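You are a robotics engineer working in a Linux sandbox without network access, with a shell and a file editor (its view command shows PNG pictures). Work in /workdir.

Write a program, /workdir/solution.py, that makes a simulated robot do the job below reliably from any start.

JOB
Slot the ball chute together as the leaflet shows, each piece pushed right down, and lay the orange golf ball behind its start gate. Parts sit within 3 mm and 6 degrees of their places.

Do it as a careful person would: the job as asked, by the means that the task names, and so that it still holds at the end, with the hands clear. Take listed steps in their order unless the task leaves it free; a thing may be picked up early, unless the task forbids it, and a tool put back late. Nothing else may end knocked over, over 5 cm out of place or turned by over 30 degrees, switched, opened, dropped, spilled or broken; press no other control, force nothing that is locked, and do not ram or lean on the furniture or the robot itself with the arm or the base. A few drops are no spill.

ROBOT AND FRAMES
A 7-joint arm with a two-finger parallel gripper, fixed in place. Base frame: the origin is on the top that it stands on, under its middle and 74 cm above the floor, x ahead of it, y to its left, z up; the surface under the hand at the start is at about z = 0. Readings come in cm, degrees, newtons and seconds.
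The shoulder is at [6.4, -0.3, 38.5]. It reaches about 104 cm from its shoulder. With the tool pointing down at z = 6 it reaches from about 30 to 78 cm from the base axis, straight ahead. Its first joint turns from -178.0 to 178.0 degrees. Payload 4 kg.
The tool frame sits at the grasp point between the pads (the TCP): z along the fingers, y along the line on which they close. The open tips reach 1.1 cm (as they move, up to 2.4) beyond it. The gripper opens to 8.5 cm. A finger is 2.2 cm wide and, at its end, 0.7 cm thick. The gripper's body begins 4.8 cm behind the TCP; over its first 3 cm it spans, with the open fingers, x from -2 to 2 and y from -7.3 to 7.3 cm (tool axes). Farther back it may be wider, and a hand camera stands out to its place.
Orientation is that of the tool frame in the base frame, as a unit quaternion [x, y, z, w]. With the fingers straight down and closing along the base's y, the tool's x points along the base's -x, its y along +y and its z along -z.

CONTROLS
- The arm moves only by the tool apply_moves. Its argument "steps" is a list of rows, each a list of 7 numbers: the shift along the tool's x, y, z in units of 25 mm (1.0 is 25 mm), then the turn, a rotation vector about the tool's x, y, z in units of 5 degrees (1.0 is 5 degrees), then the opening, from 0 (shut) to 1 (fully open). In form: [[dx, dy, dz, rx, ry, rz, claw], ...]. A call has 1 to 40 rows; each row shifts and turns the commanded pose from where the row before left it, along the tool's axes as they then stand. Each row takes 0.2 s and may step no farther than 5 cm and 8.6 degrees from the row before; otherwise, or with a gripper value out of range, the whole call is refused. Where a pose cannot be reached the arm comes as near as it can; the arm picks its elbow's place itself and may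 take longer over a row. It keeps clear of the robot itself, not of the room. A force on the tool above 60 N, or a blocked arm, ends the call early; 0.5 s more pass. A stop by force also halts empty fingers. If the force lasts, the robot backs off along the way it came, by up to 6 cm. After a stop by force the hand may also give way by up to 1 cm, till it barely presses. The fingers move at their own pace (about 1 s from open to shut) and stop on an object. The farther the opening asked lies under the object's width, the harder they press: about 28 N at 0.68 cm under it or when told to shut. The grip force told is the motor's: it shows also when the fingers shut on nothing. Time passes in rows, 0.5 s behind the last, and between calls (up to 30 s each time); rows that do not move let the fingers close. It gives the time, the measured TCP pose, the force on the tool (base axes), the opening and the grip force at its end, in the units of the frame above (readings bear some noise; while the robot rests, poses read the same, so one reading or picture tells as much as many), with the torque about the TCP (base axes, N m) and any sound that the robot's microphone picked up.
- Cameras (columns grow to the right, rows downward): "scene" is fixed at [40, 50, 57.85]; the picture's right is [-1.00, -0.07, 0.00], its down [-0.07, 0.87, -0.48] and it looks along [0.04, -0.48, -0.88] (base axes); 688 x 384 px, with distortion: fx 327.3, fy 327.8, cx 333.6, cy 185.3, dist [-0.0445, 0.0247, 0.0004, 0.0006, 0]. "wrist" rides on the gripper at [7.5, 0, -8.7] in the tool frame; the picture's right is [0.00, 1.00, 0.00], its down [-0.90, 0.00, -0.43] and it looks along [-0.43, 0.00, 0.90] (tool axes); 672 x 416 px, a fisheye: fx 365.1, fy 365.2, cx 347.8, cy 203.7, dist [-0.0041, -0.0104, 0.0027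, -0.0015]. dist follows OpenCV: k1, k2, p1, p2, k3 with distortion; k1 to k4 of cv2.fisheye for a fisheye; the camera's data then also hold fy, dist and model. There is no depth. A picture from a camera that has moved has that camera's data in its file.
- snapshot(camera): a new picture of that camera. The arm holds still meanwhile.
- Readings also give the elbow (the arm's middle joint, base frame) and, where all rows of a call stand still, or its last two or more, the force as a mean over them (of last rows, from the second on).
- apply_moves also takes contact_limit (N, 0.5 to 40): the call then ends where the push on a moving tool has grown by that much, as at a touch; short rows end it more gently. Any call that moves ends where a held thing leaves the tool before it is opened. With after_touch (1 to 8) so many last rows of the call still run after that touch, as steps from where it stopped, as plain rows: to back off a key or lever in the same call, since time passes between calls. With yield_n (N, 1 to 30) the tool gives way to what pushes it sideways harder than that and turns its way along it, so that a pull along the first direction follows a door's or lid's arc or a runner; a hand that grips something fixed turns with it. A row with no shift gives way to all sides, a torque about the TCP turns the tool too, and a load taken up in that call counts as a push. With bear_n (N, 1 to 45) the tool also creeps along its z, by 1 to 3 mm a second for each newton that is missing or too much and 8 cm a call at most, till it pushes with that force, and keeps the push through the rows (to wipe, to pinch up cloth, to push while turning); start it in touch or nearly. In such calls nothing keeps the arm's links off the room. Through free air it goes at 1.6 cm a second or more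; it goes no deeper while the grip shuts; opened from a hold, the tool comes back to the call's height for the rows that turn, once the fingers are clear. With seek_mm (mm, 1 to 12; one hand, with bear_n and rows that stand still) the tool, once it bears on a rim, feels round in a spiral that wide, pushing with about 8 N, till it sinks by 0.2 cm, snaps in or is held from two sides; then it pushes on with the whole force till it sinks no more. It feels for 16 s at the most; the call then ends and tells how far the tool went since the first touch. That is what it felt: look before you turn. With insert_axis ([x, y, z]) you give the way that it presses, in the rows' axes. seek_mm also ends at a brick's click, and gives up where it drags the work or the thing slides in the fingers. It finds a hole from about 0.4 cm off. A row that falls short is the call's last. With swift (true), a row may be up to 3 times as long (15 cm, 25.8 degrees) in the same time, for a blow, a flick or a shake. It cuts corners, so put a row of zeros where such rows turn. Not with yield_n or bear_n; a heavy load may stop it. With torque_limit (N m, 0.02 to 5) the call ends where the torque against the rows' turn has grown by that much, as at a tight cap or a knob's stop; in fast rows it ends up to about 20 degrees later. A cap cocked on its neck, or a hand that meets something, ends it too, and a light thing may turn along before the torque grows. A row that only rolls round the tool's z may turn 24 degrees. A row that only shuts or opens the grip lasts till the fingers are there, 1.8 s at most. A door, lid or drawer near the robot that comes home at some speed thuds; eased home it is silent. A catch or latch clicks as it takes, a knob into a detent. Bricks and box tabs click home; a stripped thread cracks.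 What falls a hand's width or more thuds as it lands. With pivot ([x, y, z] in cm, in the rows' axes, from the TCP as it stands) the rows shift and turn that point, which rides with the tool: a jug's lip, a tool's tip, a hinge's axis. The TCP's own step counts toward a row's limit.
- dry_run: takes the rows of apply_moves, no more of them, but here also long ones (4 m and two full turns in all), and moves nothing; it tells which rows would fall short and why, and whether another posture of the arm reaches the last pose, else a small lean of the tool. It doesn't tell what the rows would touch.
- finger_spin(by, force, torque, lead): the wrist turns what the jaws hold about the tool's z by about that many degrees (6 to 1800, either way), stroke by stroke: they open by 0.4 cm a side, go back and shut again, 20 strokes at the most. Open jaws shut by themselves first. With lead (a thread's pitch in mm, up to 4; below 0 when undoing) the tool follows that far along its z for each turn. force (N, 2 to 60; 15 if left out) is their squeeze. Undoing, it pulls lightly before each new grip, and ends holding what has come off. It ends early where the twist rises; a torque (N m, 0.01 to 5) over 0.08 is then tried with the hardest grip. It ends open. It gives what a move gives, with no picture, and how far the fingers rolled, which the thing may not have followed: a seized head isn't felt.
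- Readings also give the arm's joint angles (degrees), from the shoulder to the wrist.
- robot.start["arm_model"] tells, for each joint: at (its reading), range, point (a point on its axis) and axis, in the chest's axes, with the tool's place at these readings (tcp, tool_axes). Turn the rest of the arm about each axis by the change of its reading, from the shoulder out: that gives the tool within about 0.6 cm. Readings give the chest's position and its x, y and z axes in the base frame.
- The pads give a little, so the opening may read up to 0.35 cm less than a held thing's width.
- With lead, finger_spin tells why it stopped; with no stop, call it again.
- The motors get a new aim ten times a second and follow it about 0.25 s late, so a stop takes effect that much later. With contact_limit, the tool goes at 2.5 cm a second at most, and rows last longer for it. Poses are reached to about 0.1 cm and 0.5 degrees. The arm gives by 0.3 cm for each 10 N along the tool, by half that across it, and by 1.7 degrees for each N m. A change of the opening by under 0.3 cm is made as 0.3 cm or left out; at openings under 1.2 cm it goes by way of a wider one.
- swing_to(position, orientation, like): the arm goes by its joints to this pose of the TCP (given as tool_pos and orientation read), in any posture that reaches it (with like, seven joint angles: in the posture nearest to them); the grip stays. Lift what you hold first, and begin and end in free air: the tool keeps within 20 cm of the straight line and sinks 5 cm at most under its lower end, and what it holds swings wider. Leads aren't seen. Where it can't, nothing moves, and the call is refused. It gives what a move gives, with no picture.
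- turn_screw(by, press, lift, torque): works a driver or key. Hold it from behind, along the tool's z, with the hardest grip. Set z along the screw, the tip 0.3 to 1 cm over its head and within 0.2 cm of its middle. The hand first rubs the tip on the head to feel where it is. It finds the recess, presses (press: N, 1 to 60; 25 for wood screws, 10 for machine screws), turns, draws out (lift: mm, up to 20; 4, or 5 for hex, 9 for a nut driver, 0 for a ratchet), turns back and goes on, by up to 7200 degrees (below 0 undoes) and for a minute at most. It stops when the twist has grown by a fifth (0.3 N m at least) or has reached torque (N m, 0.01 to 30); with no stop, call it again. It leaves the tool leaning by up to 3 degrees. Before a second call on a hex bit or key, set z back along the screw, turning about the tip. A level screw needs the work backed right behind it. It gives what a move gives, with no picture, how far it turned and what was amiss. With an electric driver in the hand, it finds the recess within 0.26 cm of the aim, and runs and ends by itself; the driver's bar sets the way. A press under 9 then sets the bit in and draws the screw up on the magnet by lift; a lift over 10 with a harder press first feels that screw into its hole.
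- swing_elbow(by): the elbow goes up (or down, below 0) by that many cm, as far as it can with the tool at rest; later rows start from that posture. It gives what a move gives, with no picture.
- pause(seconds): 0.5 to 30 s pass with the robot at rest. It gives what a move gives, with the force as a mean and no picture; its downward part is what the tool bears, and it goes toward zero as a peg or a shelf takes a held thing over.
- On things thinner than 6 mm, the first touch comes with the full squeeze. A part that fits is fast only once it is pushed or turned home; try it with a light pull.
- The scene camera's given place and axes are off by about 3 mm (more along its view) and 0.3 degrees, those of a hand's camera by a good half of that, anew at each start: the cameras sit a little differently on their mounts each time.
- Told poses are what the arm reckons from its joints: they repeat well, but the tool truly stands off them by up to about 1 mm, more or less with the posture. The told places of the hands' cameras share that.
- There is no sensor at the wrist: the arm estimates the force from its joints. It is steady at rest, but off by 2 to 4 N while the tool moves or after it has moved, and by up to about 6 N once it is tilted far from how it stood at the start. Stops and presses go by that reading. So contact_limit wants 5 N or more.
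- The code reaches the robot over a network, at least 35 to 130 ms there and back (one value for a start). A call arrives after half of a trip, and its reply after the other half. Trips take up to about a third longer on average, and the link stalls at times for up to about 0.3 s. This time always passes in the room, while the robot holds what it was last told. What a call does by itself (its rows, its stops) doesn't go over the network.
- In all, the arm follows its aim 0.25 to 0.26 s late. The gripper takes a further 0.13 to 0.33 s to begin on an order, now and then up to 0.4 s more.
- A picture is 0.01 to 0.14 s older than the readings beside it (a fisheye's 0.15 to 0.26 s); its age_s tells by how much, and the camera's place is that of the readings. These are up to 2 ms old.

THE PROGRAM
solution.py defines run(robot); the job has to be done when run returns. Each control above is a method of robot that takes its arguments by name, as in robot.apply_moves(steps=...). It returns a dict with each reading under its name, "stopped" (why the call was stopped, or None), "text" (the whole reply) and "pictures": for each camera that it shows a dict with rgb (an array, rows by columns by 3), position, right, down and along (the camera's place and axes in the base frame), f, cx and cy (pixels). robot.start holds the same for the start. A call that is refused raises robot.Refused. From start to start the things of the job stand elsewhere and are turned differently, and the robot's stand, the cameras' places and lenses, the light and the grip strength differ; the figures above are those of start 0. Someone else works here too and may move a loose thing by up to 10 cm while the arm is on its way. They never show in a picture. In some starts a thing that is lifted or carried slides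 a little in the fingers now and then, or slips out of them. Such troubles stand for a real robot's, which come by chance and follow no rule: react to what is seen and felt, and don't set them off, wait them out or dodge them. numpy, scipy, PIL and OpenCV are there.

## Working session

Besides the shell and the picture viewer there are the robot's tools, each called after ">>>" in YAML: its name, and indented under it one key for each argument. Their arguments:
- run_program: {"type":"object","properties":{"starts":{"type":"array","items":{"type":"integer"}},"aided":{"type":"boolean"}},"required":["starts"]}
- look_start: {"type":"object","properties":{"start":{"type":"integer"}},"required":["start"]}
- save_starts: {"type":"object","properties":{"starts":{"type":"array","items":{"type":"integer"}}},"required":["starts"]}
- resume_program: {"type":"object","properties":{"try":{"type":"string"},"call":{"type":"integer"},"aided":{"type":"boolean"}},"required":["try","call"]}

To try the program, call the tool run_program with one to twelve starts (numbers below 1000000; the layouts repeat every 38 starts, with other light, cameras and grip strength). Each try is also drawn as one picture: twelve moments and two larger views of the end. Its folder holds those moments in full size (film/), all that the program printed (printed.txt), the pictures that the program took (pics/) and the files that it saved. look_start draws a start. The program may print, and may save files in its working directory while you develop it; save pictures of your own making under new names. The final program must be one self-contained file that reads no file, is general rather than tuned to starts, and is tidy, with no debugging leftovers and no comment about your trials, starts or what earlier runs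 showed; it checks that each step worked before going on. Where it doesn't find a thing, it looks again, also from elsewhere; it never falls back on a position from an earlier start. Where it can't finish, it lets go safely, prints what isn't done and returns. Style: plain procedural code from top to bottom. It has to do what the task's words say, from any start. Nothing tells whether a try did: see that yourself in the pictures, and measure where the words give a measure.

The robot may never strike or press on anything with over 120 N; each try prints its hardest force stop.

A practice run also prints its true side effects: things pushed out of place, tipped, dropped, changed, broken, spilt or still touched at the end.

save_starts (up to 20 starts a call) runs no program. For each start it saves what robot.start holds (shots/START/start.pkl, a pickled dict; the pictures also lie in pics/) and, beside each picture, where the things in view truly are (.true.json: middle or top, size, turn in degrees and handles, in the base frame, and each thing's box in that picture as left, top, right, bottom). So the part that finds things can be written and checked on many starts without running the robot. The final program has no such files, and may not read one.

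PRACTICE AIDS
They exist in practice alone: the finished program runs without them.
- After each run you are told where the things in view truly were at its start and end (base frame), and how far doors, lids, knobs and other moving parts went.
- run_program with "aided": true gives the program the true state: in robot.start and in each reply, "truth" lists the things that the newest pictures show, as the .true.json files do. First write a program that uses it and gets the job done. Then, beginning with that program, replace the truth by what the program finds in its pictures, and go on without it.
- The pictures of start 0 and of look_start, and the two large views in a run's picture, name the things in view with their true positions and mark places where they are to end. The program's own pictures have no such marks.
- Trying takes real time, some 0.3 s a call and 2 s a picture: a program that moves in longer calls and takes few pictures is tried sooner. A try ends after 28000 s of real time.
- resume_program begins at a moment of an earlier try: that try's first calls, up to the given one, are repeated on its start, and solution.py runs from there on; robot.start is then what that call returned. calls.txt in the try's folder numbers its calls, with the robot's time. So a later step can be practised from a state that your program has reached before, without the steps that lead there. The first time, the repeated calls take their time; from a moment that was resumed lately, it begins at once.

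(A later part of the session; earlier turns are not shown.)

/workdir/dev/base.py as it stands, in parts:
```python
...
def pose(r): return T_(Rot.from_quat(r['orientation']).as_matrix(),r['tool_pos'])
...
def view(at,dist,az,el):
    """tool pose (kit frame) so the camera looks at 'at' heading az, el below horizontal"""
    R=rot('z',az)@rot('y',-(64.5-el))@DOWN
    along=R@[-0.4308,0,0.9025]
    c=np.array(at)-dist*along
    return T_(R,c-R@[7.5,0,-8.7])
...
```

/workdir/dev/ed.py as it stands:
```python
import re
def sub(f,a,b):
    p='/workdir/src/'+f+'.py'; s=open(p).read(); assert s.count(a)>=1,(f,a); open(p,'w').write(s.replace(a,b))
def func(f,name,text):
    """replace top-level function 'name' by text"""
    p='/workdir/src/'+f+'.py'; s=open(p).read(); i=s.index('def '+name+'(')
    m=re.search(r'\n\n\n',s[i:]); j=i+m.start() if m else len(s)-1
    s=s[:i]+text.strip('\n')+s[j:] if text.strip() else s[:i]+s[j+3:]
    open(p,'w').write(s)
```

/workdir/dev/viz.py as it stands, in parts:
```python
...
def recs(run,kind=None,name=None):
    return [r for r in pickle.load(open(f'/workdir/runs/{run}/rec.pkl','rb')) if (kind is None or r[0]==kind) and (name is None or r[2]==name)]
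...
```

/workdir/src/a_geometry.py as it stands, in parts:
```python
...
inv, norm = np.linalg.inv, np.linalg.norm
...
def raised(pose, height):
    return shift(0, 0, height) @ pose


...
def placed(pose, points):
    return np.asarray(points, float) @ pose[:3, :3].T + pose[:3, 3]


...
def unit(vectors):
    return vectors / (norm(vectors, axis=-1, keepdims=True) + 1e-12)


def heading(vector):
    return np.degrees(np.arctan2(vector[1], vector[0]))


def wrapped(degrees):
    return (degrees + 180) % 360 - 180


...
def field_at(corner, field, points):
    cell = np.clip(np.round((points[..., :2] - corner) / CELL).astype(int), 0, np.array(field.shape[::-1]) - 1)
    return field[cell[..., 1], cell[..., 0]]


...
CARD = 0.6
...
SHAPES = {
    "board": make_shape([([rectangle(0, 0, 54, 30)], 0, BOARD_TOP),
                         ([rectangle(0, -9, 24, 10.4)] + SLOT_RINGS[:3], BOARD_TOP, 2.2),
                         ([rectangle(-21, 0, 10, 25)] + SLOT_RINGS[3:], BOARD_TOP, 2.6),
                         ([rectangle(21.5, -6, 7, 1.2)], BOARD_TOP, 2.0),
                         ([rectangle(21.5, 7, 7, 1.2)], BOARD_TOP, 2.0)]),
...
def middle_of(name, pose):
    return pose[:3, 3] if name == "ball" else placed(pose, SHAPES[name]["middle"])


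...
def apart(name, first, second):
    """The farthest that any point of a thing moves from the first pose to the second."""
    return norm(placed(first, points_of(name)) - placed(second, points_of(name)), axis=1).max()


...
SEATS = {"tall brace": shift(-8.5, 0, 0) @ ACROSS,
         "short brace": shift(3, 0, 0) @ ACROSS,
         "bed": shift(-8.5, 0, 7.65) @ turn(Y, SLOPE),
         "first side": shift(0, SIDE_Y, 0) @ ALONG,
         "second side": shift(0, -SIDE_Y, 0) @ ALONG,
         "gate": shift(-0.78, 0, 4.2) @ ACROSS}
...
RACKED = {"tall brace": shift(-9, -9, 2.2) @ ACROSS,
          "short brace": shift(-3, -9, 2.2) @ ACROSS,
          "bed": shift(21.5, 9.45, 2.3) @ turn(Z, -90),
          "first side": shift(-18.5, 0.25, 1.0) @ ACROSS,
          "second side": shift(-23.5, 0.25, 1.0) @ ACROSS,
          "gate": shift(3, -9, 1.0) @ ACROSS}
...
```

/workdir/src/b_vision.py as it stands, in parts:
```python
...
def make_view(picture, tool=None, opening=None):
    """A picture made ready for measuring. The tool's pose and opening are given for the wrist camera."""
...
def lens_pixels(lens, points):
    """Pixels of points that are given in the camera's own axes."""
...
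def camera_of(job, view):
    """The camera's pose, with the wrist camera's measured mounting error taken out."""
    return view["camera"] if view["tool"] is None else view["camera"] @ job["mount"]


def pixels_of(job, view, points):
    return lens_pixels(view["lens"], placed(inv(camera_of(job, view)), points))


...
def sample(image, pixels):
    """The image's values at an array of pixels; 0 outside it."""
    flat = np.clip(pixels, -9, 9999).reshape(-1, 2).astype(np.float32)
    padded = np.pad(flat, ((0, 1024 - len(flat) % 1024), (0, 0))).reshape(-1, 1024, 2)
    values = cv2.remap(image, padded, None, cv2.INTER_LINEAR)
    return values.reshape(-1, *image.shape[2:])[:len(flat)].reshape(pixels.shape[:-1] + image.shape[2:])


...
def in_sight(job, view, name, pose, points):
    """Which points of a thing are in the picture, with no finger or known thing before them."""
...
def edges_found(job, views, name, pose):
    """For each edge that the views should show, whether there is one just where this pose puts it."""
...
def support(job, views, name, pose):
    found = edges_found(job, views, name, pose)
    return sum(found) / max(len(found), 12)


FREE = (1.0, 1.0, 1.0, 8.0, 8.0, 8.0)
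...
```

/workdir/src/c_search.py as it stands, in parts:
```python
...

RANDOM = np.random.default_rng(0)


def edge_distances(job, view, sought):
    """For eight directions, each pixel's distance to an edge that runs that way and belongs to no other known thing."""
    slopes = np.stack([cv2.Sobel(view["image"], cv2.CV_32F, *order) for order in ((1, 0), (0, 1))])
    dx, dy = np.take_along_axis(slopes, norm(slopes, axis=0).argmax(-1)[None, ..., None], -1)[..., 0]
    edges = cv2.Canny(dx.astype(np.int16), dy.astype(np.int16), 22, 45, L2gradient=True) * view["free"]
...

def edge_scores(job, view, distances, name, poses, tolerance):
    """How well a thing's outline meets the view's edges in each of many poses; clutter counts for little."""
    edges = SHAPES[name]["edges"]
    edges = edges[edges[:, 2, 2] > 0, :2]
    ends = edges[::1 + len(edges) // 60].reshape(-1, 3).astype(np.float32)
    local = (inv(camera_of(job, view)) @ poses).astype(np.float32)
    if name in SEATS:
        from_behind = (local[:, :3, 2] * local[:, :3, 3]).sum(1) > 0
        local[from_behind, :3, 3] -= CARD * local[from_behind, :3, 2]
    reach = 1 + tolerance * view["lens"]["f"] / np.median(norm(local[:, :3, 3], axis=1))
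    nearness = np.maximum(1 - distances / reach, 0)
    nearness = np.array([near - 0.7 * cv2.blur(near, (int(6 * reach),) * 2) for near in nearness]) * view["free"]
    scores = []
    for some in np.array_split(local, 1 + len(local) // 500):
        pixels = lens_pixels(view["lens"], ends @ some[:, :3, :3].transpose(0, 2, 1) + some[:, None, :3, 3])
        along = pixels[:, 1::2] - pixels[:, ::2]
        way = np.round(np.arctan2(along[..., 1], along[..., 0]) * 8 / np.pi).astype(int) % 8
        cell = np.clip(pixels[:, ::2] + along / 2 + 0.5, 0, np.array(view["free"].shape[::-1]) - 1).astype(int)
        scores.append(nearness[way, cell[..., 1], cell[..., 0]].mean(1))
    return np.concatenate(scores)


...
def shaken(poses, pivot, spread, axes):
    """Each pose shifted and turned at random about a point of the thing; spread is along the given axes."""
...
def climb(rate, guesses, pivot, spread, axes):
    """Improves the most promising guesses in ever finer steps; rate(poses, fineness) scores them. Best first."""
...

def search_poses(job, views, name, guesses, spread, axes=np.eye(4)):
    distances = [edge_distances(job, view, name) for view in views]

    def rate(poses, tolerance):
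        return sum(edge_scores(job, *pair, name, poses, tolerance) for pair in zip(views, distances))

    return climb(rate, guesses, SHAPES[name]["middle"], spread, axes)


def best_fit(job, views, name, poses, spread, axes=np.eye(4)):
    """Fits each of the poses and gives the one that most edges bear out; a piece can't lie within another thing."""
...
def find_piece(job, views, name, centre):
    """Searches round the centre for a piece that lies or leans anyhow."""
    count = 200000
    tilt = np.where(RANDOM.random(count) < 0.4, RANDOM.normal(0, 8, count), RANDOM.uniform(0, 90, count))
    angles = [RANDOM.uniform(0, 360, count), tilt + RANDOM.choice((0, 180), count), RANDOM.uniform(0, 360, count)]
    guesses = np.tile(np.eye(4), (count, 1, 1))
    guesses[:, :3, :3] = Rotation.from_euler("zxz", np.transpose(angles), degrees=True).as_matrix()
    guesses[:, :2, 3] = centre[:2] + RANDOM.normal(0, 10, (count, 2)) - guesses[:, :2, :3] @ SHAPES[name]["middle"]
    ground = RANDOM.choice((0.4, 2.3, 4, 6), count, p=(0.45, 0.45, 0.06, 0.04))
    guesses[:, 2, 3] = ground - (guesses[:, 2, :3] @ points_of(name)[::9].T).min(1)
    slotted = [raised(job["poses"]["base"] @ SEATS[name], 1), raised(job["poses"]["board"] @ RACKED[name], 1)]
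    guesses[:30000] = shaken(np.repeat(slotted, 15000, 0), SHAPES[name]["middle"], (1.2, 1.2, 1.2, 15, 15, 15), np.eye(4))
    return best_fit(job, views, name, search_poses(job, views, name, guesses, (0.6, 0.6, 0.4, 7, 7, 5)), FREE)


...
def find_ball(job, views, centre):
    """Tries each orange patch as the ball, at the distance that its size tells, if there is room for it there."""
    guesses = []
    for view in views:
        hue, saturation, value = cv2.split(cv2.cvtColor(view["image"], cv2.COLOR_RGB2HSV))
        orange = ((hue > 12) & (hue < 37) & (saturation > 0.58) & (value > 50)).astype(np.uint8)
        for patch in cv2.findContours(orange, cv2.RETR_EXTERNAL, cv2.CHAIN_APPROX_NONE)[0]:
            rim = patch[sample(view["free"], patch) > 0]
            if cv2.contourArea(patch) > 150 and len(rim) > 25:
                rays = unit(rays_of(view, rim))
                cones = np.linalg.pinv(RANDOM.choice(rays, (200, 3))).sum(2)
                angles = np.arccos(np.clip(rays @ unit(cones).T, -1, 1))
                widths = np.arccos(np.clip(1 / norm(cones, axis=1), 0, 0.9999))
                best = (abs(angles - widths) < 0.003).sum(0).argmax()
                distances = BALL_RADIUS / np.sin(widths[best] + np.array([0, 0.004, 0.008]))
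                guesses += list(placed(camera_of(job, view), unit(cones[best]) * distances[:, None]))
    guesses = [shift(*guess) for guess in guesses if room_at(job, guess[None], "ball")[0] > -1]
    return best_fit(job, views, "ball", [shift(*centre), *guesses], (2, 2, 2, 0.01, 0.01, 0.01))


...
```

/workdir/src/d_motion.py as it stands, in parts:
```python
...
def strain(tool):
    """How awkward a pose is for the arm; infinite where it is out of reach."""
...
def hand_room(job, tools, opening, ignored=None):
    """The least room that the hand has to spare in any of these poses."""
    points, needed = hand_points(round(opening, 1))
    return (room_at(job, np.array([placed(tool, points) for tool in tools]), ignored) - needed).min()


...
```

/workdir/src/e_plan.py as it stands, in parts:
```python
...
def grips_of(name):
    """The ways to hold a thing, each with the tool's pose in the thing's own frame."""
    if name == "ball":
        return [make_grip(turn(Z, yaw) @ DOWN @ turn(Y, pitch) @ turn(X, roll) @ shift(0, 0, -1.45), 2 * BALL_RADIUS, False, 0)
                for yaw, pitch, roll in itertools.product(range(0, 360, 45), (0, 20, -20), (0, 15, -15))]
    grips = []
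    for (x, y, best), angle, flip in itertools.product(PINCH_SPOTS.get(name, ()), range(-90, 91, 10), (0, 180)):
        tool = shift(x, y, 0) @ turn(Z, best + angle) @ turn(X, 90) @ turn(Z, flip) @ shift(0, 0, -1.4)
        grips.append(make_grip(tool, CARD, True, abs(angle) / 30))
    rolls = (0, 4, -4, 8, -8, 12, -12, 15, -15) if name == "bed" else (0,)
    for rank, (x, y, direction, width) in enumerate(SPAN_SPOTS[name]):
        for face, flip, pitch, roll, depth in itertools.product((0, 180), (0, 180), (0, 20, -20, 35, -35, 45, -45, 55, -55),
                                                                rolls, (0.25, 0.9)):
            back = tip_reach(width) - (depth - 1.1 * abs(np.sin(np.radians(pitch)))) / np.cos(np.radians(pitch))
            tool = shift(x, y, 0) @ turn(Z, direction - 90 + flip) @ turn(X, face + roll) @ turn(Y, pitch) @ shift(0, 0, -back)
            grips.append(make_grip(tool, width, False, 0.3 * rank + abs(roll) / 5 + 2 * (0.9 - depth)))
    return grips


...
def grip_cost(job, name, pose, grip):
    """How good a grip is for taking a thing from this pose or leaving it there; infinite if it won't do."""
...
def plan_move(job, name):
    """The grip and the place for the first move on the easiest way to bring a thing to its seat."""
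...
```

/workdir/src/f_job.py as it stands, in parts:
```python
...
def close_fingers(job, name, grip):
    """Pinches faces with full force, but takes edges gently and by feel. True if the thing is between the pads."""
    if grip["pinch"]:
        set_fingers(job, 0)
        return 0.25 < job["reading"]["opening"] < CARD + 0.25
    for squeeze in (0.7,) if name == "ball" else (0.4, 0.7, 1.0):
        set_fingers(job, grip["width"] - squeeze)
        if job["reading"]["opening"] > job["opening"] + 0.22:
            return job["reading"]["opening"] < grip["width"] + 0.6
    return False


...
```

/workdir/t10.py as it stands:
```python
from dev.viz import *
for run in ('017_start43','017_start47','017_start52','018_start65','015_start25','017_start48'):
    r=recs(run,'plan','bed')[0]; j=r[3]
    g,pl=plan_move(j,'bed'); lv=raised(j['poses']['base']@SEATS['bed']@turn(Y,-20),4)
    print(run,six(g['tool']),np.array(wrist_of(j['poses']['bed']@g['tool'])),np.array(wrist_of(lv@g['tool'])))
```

View /tmp/m.png

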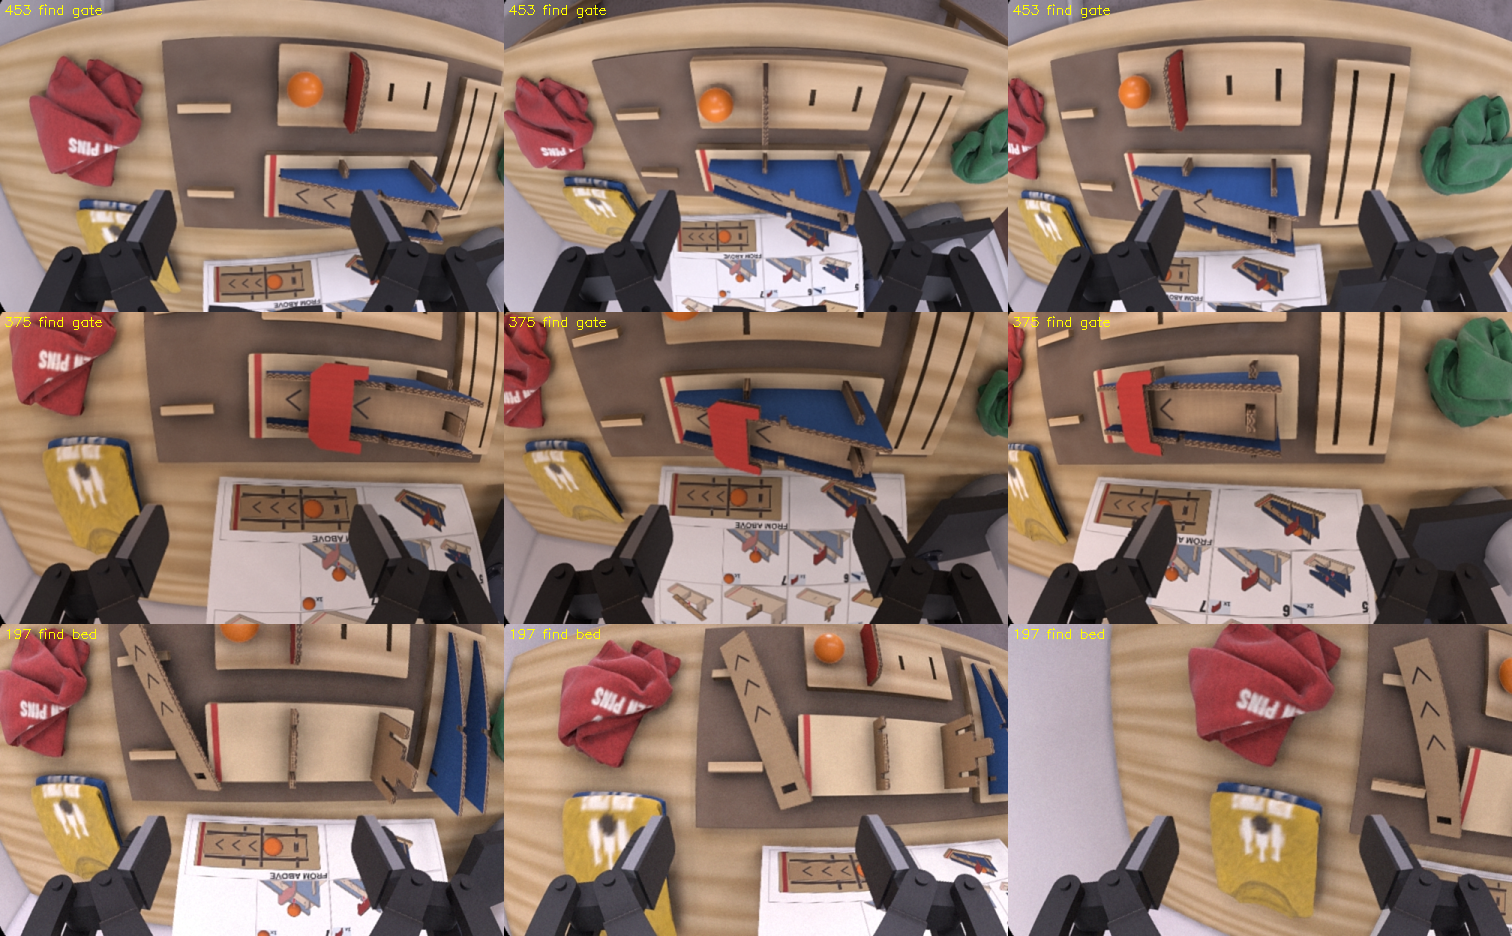

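```bash
cd /workdir && cat > t11.py <<'EOF'
from dev.viz import *
import os
S={}
for run in sorted(os.listdir('runs')):
    if run[:3] not in('017','019','023') or not os.path.exists(f'runs/{run}/rec.pkl'): continue
    for r in recs(run,'inspect'):
        _,call,name,job,vs,p,q,truth=r
        if name=='ball' or apart(name,p,q)>.5: continue
        job['poses'].pop(name,None)
        ring=np.array(SHAPES[name]['slabs'][0][0][0]); pts=np.c_[RANDOM.uniform(ring.min(0),ring.max(0),(60,2)),np.zeros(60)]
        pts=pts[field_at(*SHAPES[name]['fields'][0][:2],pts)<-.5]
        for v in vs[::2]:
            v=make_view(*v); eye=placed(inv(q),v['camera'][:3,3])
            if abs(unit(eye-SHAPES[name]['middle'])[2])<.25: continue
            w=placed(q,pts+.3*np.sign(eye[2])*Z); w=w[in_sight(job,v,name,q,w)]
            if len(w)<8: continue
            c=np.median(sample(v['image'],pixels_of(job,v,w)),0)
            h,s,val=cv2.cvtColor(c[None,None].astype(np.float32),cv2.COLOR_RGB2HSV)[0,0]
            S.setdefault(name.split()[-1],[]).append((wrapped(h) if h>300 else h,s,val))
for k,v in S.items(): print(k,len(v)); print(np.percentile(v,[0,1,5,50,95,99,100],axis=0).T)
EOF
python t11.py
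```

```text
brace 248
[[ 19.30  20.23  21.28  24.53  26.65  27.06  27.61]
 [  0.36   0.37   0.40   0.47   0.55   0.63   0.64]
 [ 70.47  72.24  77.40  95.04 107.24 110.56 116.41]]
bed 146
[[ 19.02  20.58  21.35  25.95  28.45  29.09  29.75]
 [  0.27   0.27   0.28   0.35   0.41   0.50   0.51]
 [136.24 142.09 150.76 169.46 185.72 188.12 188.55]]
side 219
[[213.77 216.24 218.66 221.74 226.29 231.34 279.65]
 [  0.27   0.35   0.44   0.55   0.63   0.64   0.66]
 [ 47.09  49.94  58.08  89.81 137.99 157.34 161.61]]
gate 112
[[  0.03   0.10   0.48   2.73   4.66  26.43  30.12]
 [  0.30   0.34   0.69   0.74   0.78   0.82   0.83]
 [ 64.91  67.78  75.12  91.47 108.49 145.21 151.51]]
```

```bash
cd /workdir && cat > t12.py <<'EOF'
from dev.viz import *
import os
TN={'bed':'chute bed','first side':'chute side','second side':'chute side','gate':'start gate'}
cases=[]
for run in sorted(os.listdir('runs')):
    if run[:3]<'017' or not os.path.exists(f'runs/{run}/rec.pkl') or 'find_piece' not in open(f'runs/{run}/trace.txt').read(): continue
    k=0
    for r in recs(run,'find'):
        c=[t for t in r[7] if t['name']==TN.get(r[2],r[2])]
        c=[t for t in c if all(norm(middle_of(o,p)-t['centre'])>.6 for o,p in r[3]['poses'].items() if o in SEATS)]
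        if c and norm((c[0]['centre']-r[5])[:2])<15 and k<2: cases.append((run,r,c[0])); k+=1
ok=0;cases=cases[int(sys.argv[1])::2]
for run,r,t in cases:
    _,call,name,job,vs,ce,old,_=r
    views=[make_view(*v) for v in vs]; t0=time.time()
    p=find_piece(job,views,name,ce); e=norm(middle_of(name,p)-t['centre']); ok+=e<.5
    if e>.5 or support(job,views,name,p)<.7: print(run,call,name,'err %.2f old %.2f sup %.2f %.0fs'%(e,norm(middle_of(name,old)-t['centre']),support(job,views,name,p),time.time()-t0),t['tilt'],flush=True)
print(ok,len(cases))
EOF
python - <<'EOF'
import sys; sys.path.insert(0,'dev')
from ed import *
func('c_search','edge_scores','''
def coloured_like(view, name):
    """Which pixels might, by their colour, belong to a thing."""
    if name not in COLOURS:
        return view["free"]
    hue, saturation, _ = cv2.split(cv2.cvtColor(view["image"], cv2.COLOR_RGB2HSV))
    own_hue, leeway, least_saturation = COLOURS[name]
    return view["free"] * (abs(wrapped(hue - own_hue)) < leeway) * (saturation > least_saturation)


def edge_scores(job, view, distances, coloured, name, poses, tolerance):
    """For each of many poses, how well a thing's outline meets edges that have its colour within; clutter counts little."""
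    edges = SHAPES[name]["edges"]
    edges = edges[edges[:, 2, 2] > 0]
    starts, ends, _, walls = edges[::1 + len(edges) // 60].transpose(1, 0, 2)
    points = np.vstack([starts, ends, (starts + ends) / 2 - 0.5 * walls * (1, 1, 0)]).astype(np.float32)
    local = (inv(camera_of(job, view)) @ poses).astype(np.float32)
    if name in SEATS:
        from_behind = (local[:, :3, 2] * local[:, :3, 3]).sum(1) > 0
        local[from_behind, :3, 3] -= CARD * local[from_behind, :3, 2]
    reach = 1 + tolerance * view["lens"]["f"] / np.median(norm(local[:, :3, 3], axis=1))
    nearness = np.maximum(1 - distances / reach, 0)
    nearness = np.array([near - 0.7 * cv2.blur(near, (int(6 * reach),) * 2) for near in nearness]) * view["free"]
    scores = []
    for some in np.array_split(local, 1 + len(local) // 500):
        pixels = lens_pixels(view["lens"], points @ some[:, :3, :3].transpose(0, 2, 1) + some[:, None, :3, 3])
        first, second, inner = np.split(np.clip(pixels + 0.5, 0, np.array(coloured.shape[::-1]) - 1).T, 3, axis=1)
        way = np.round(heading(second - first) / 22.5).astype(int) % 8
        (column, row), (inner_column, inner_row) = ((first + second) / 2).astype(int), inner.astype(int)
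        scores.append(((nearness[way, row, column] + 0.1 * (name in COLOURS)) * coloured[inner_row, inner_column]).mean(0))
    return np.concatenate(scores)
''')
func('c_search','search_poses','''
def search_poses(job, views, name, guesses, spread, axes=np.eye(4)):
    clues = [(view, edge_distances(job, view, name), coloured_like(view, name)) for view in views]

    def rate(poses, tolerance):
        return sum(edge_scores(job, *clue, name, poses, tolerance) for clue in clues)

    return climb(rate, guesses, SHAPES[name]["middle"], spread, axes)
''')
sub('c_search','''RANDOM = np.random.default_rng(0)
''','''RANDOM = np.random.default_rng(0)

# Hue, the leeway in it and the least saturation.
BROWN, BLUE, RED, ORANGE = (25, 12, 0.2), (222, 25, 0.22), (2, 12, 0.45), (24.5, 12.5, 0.58)
COLOURS = {"tall brace": BROWN, "short brace": BROWN, "bed": BROWN, "first side": BLUE, "second side": BLUE,
           "gate": RED, "ball": ORANGE}
''')
sub('c_search','''        hue, saturation, value = cv2.split(cv2.cvtColor(view["image"], cv2.COLOR_RGB2HSV))
        orange = ((hue > 12) & (hue < 37) & (saturation > 0.58) & (value > 50)).astype(np.uint8)
        for patch in cv2.findContours(orange, cv2.RETR_EXTERNAL, cv2.CHAIN_APPROX_NONE)[0]:
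            rim = patch[sample(view["free"], patch) > 0]
''','''        orange = coloured_like(view, "ball") * (view["image"].max(2) > 50)
        unclipped = cv2.erode(view["free"], None)
        for patch in cv2.findContours(orange, cv2.RETR_EXTERNAL, cv2.CHAIN_APPROX_NONE)[0]:
            rim = patch[sample(unclipped, patch) > 0]
''')
sub('c_search','RANDOM.choice((0.4, 2.3, 4, 6), count, p=(0.45, 0.45, 0.06, 0.04))','RANDOM.choice((0.4, 2.3, 4, 6, 8, 10), count, p=(0.35, 0.35, 0.1, 0.1, 0.05, 0.05))')
EOF
export OMP_NUM_THREADS=1; (timeout 560 python t12.py 0 > /tmp/a.txt 2>&1 & timeout 560 python t12.py 1 > /tmp/b.txt 2>&1; wait); cat /tmp/a.txt /tmp/b.txt
```

```text
023_start86 453 gate err 30.01 old 7.69 sup 0.55 5s 8
13 14
13 13
```

```bash
cd /workdir && python - <<'EOF'
from dev.viz import *
r=recs('023_start86','find','gate')[0]
_,call,name,job,vs,ce,old,_=r
views=[make_view(*v) for v in vs]
rk=job['poses']['board']@RACKED[name]
g=shaken(np.tile(raised(rk,1),(15000,1,1)),SHAPES[name]['middle'],(1.2,1.2,1.2,15,15,15),np.eye(4))
ps=search_poses(job,views,name,g,(0.6, 0.6, 0.4, 7, 7, 5))
clues = [(view, edge_distances(job, view, name), coloured_like(view, name)) for view in views]
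bad=find_piece(job,views,name,ce)
p=best_fit(job,views,name,ps,FREE)
for q in (p,bad):
    f=edges_found(job,views,name,q)
    print(six(q,rk),sum(f),len(f),[np.array([edge_scores(job,*c,name,q[None],t)[0] for c in clues]) for t in (1.5,.5,.1)])
EOF
```

```text
[ 0.23  0.42  0.06 -0.06  0.06  7.44] 84 94 [array([0.65, 0.00, 0.57], dtype=float32), array([0.52, 0.00, 0.43], dtype=float32), array([0.42, 0.00, 0.27], dtype=float32)]
[   2.03    2.58  -31.53   80.98 -132.57  -89.60] 33 65 [array([0.52, 0.54, 0.39], dtype=float32), array([0.28, 0.46, 0.23], dtype=float32), array([0.18, 0.30, 0.19], dtype=float32)]
```

```bash
cd /workdir && python - <<'EOF'
import sys; sys.path.insert(0,'dev')
from ed import *
sub('c_search','''        return sum(edge_scores(job, *clue, name, poses, tolerance) for clue in clues)
''','''        # The worst view counts less, as it may show the piece edge on.
        scores = np.array([edge_scores(job, *clue, name, poses, tolerance) for clue in clues])
        return scores.sum(0) - 0.6 * scores.min(0)
''')
sub('c_search','''    guesses[:30000] = shaken(np.repeat(slotted, 15000, 0), SHAPES[name]["middle"], (1.2, 1.2, 1.2, 15, 15, 15), np.eye(4))
    return best_fit(job, views, name, search_poses(job, views, name, guesses, (0.6, 0.6, 0.4, 7, 7, 5)), FREE)''',
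'''    askew = shaken(np.repeat(slotted, 15000, 0), SHAPES[name]["middle"], (1.2, 1.2, 1.2, 15, 15, 15), np.eye(4))
    poses = [pose for some in (guesses, askew) for pose in search_poses(job, views, name, some, (0.6, 0.6, 0.4, 7, 7, 5))]
    return best_fit(job, views, name, poses, FREE)''')
sub('c_search','"""Searches round the centre for a piece that lies or leans anyhow."""','"""Searches for a piece that lies or leans anyhow round the centre, or sits askew in its seat or rack."""')
sub('e_plan','rolls, (0.25, 0.9)):','rolls, (0.25, 0.9, 1.4)):')
sub('e_plan','2 * (0.9 - depth)','2 * (1.4 - depth)')
sub('f_job','(0.4, 0.7, 1.0)','(0.55, 0.85, 1.15)')
sub('f_job','job["opening"] + 0.22','job["opening"] + 0.3')
EOF
export OMP_NUM_THREADS=1; (timeout 560 python t12.py 0 > /tmp/a.txt 2>&1 & timeout 560 python t12.py 1 > /tmp/b.txt 2>&1; wait); cat /tmp/a.txt /tmp/b.txt; time python t10.py
```

```text
022_start80 270 tall brace err 10.00 old 0.18 sup 0.47 9s 62
13 14
13 13
017_start43 [   5.44   -0.32    1.49 -165.60    3.07  -29.20] [ 72.28  60.11 -95.20] [49.06 31.29 58.61]
017_start47 [   5.63   -0.07    1.02 -173.38    1.07  -30.57] [ 71.21  62.22 -91.45] [43.82 20.51 66.36]
017_start52 [   5.44   -0.32    1.49 -165.60    3.07  -29.20] [ 71.36  56.85 -98.50] [47.58 29.45 60.11]
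018_start65 [   6.00   -0.05    0.78 -176.00   -0.00   -0.00] [ 70.86  63.43 -80.00] [50.34 42.73 18.21]
015_start25 [   6.00   -0.33    1.24 -165.00   -0.00   -0.00] [ 72.28  58.94 -73.34] [59.98 61.83 32.83]
017_start48 [  6.00   0.00   0.78 180.00   0.00   0.00] [ 66.43  56.65 -71.15] [43.80 33.74 26.70]
real	0m21.038s
user	0m20.316s
sys	0m0.336s
```

```bash
cd /workdir && cat > t13.py <<'EOF'
from dev.viz import *
import collections
for run in sys.argv[1:]:
    r=recs(run,'plan')[-1]; j=r[3]; name=r[2]; pose=j['poses'][name]; c=collections.Counter(); best=[]
    for g in grips_of(name):
        tool=pose@g['tool']
        if tool[2,2]>-.4: c['down']+=1; continue
        if strain(tool)==np.inf: c['strain']+=1; continue
        h=hand_room(j,[tool],g['open'])
        best.append((round(h,2),grip_cost(j,name,pose,g),tuple(six(g['tool']).round(1))))
    print(run,name,six(pose,j['poses']['board']),c,len(best)); 
    for b in sorted(best)[-3:]: print('  ',b[0],b[1],np.array(b[2]))
    try: t=time.time(); g,p=plan_move(j,name); print('PLAN',six(g['tool']),p[2],time.time()-t)
    except LookupError as e: print(e)
EOF
python t13.py 023_start85 018_start55 018_start65
```

```text
023_start85 bed [ 14.62   9.61   2.41 -32.22  17.29 -68.46] Counter({'down': 2040, 'strain': 1710}) 138
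   -2.54 inf [ 12.30  -0.30   1.00   6.00 143.90  19.00]
   -2.41 inf [  11.90   -0.40    1.50 -157.90    6.60  -49.80]
   -2.41 inf [ 11.90  -0.40   1.50   6.00 143.90  19.00]
the hand can't get hold of the bed where it lies
018_start55 second side [  -5.17   -0.81    2.83 -176.71   -6.53    1.37] Counter({'down': 200, 'strain': 62}) 100
   -0.37 inf [  4.70   2.40  -2.10  29.50  -2.60 167.50]
   -0.28 inf [  9.30   1.60  -2.30 -29.50   2.60 167.50]
   -0.28 inf [  9.30   1.60  -2.30  -1.70 -19.90  -9.90]
the hand can't get hold of the second side where it lies
018_start65 first side [-14.03   0.53   2.59  29.75 -20.62 -72.69] Counter({'down': 200, 'strain': 46}) 116
   0.38 1.1289372594028653 [  5.50   2.30   1.90  15.70 179.30   0.00]
   0.4 2.643539181738872 [  7.70   1.90   2.30  13.90 159.40  -2.50]
   0.4 2.9274229192852976 [  7.70   1.90   2.30 174.90 -15.30  30.80]
the hand can't get hold of the first side where it lies
```

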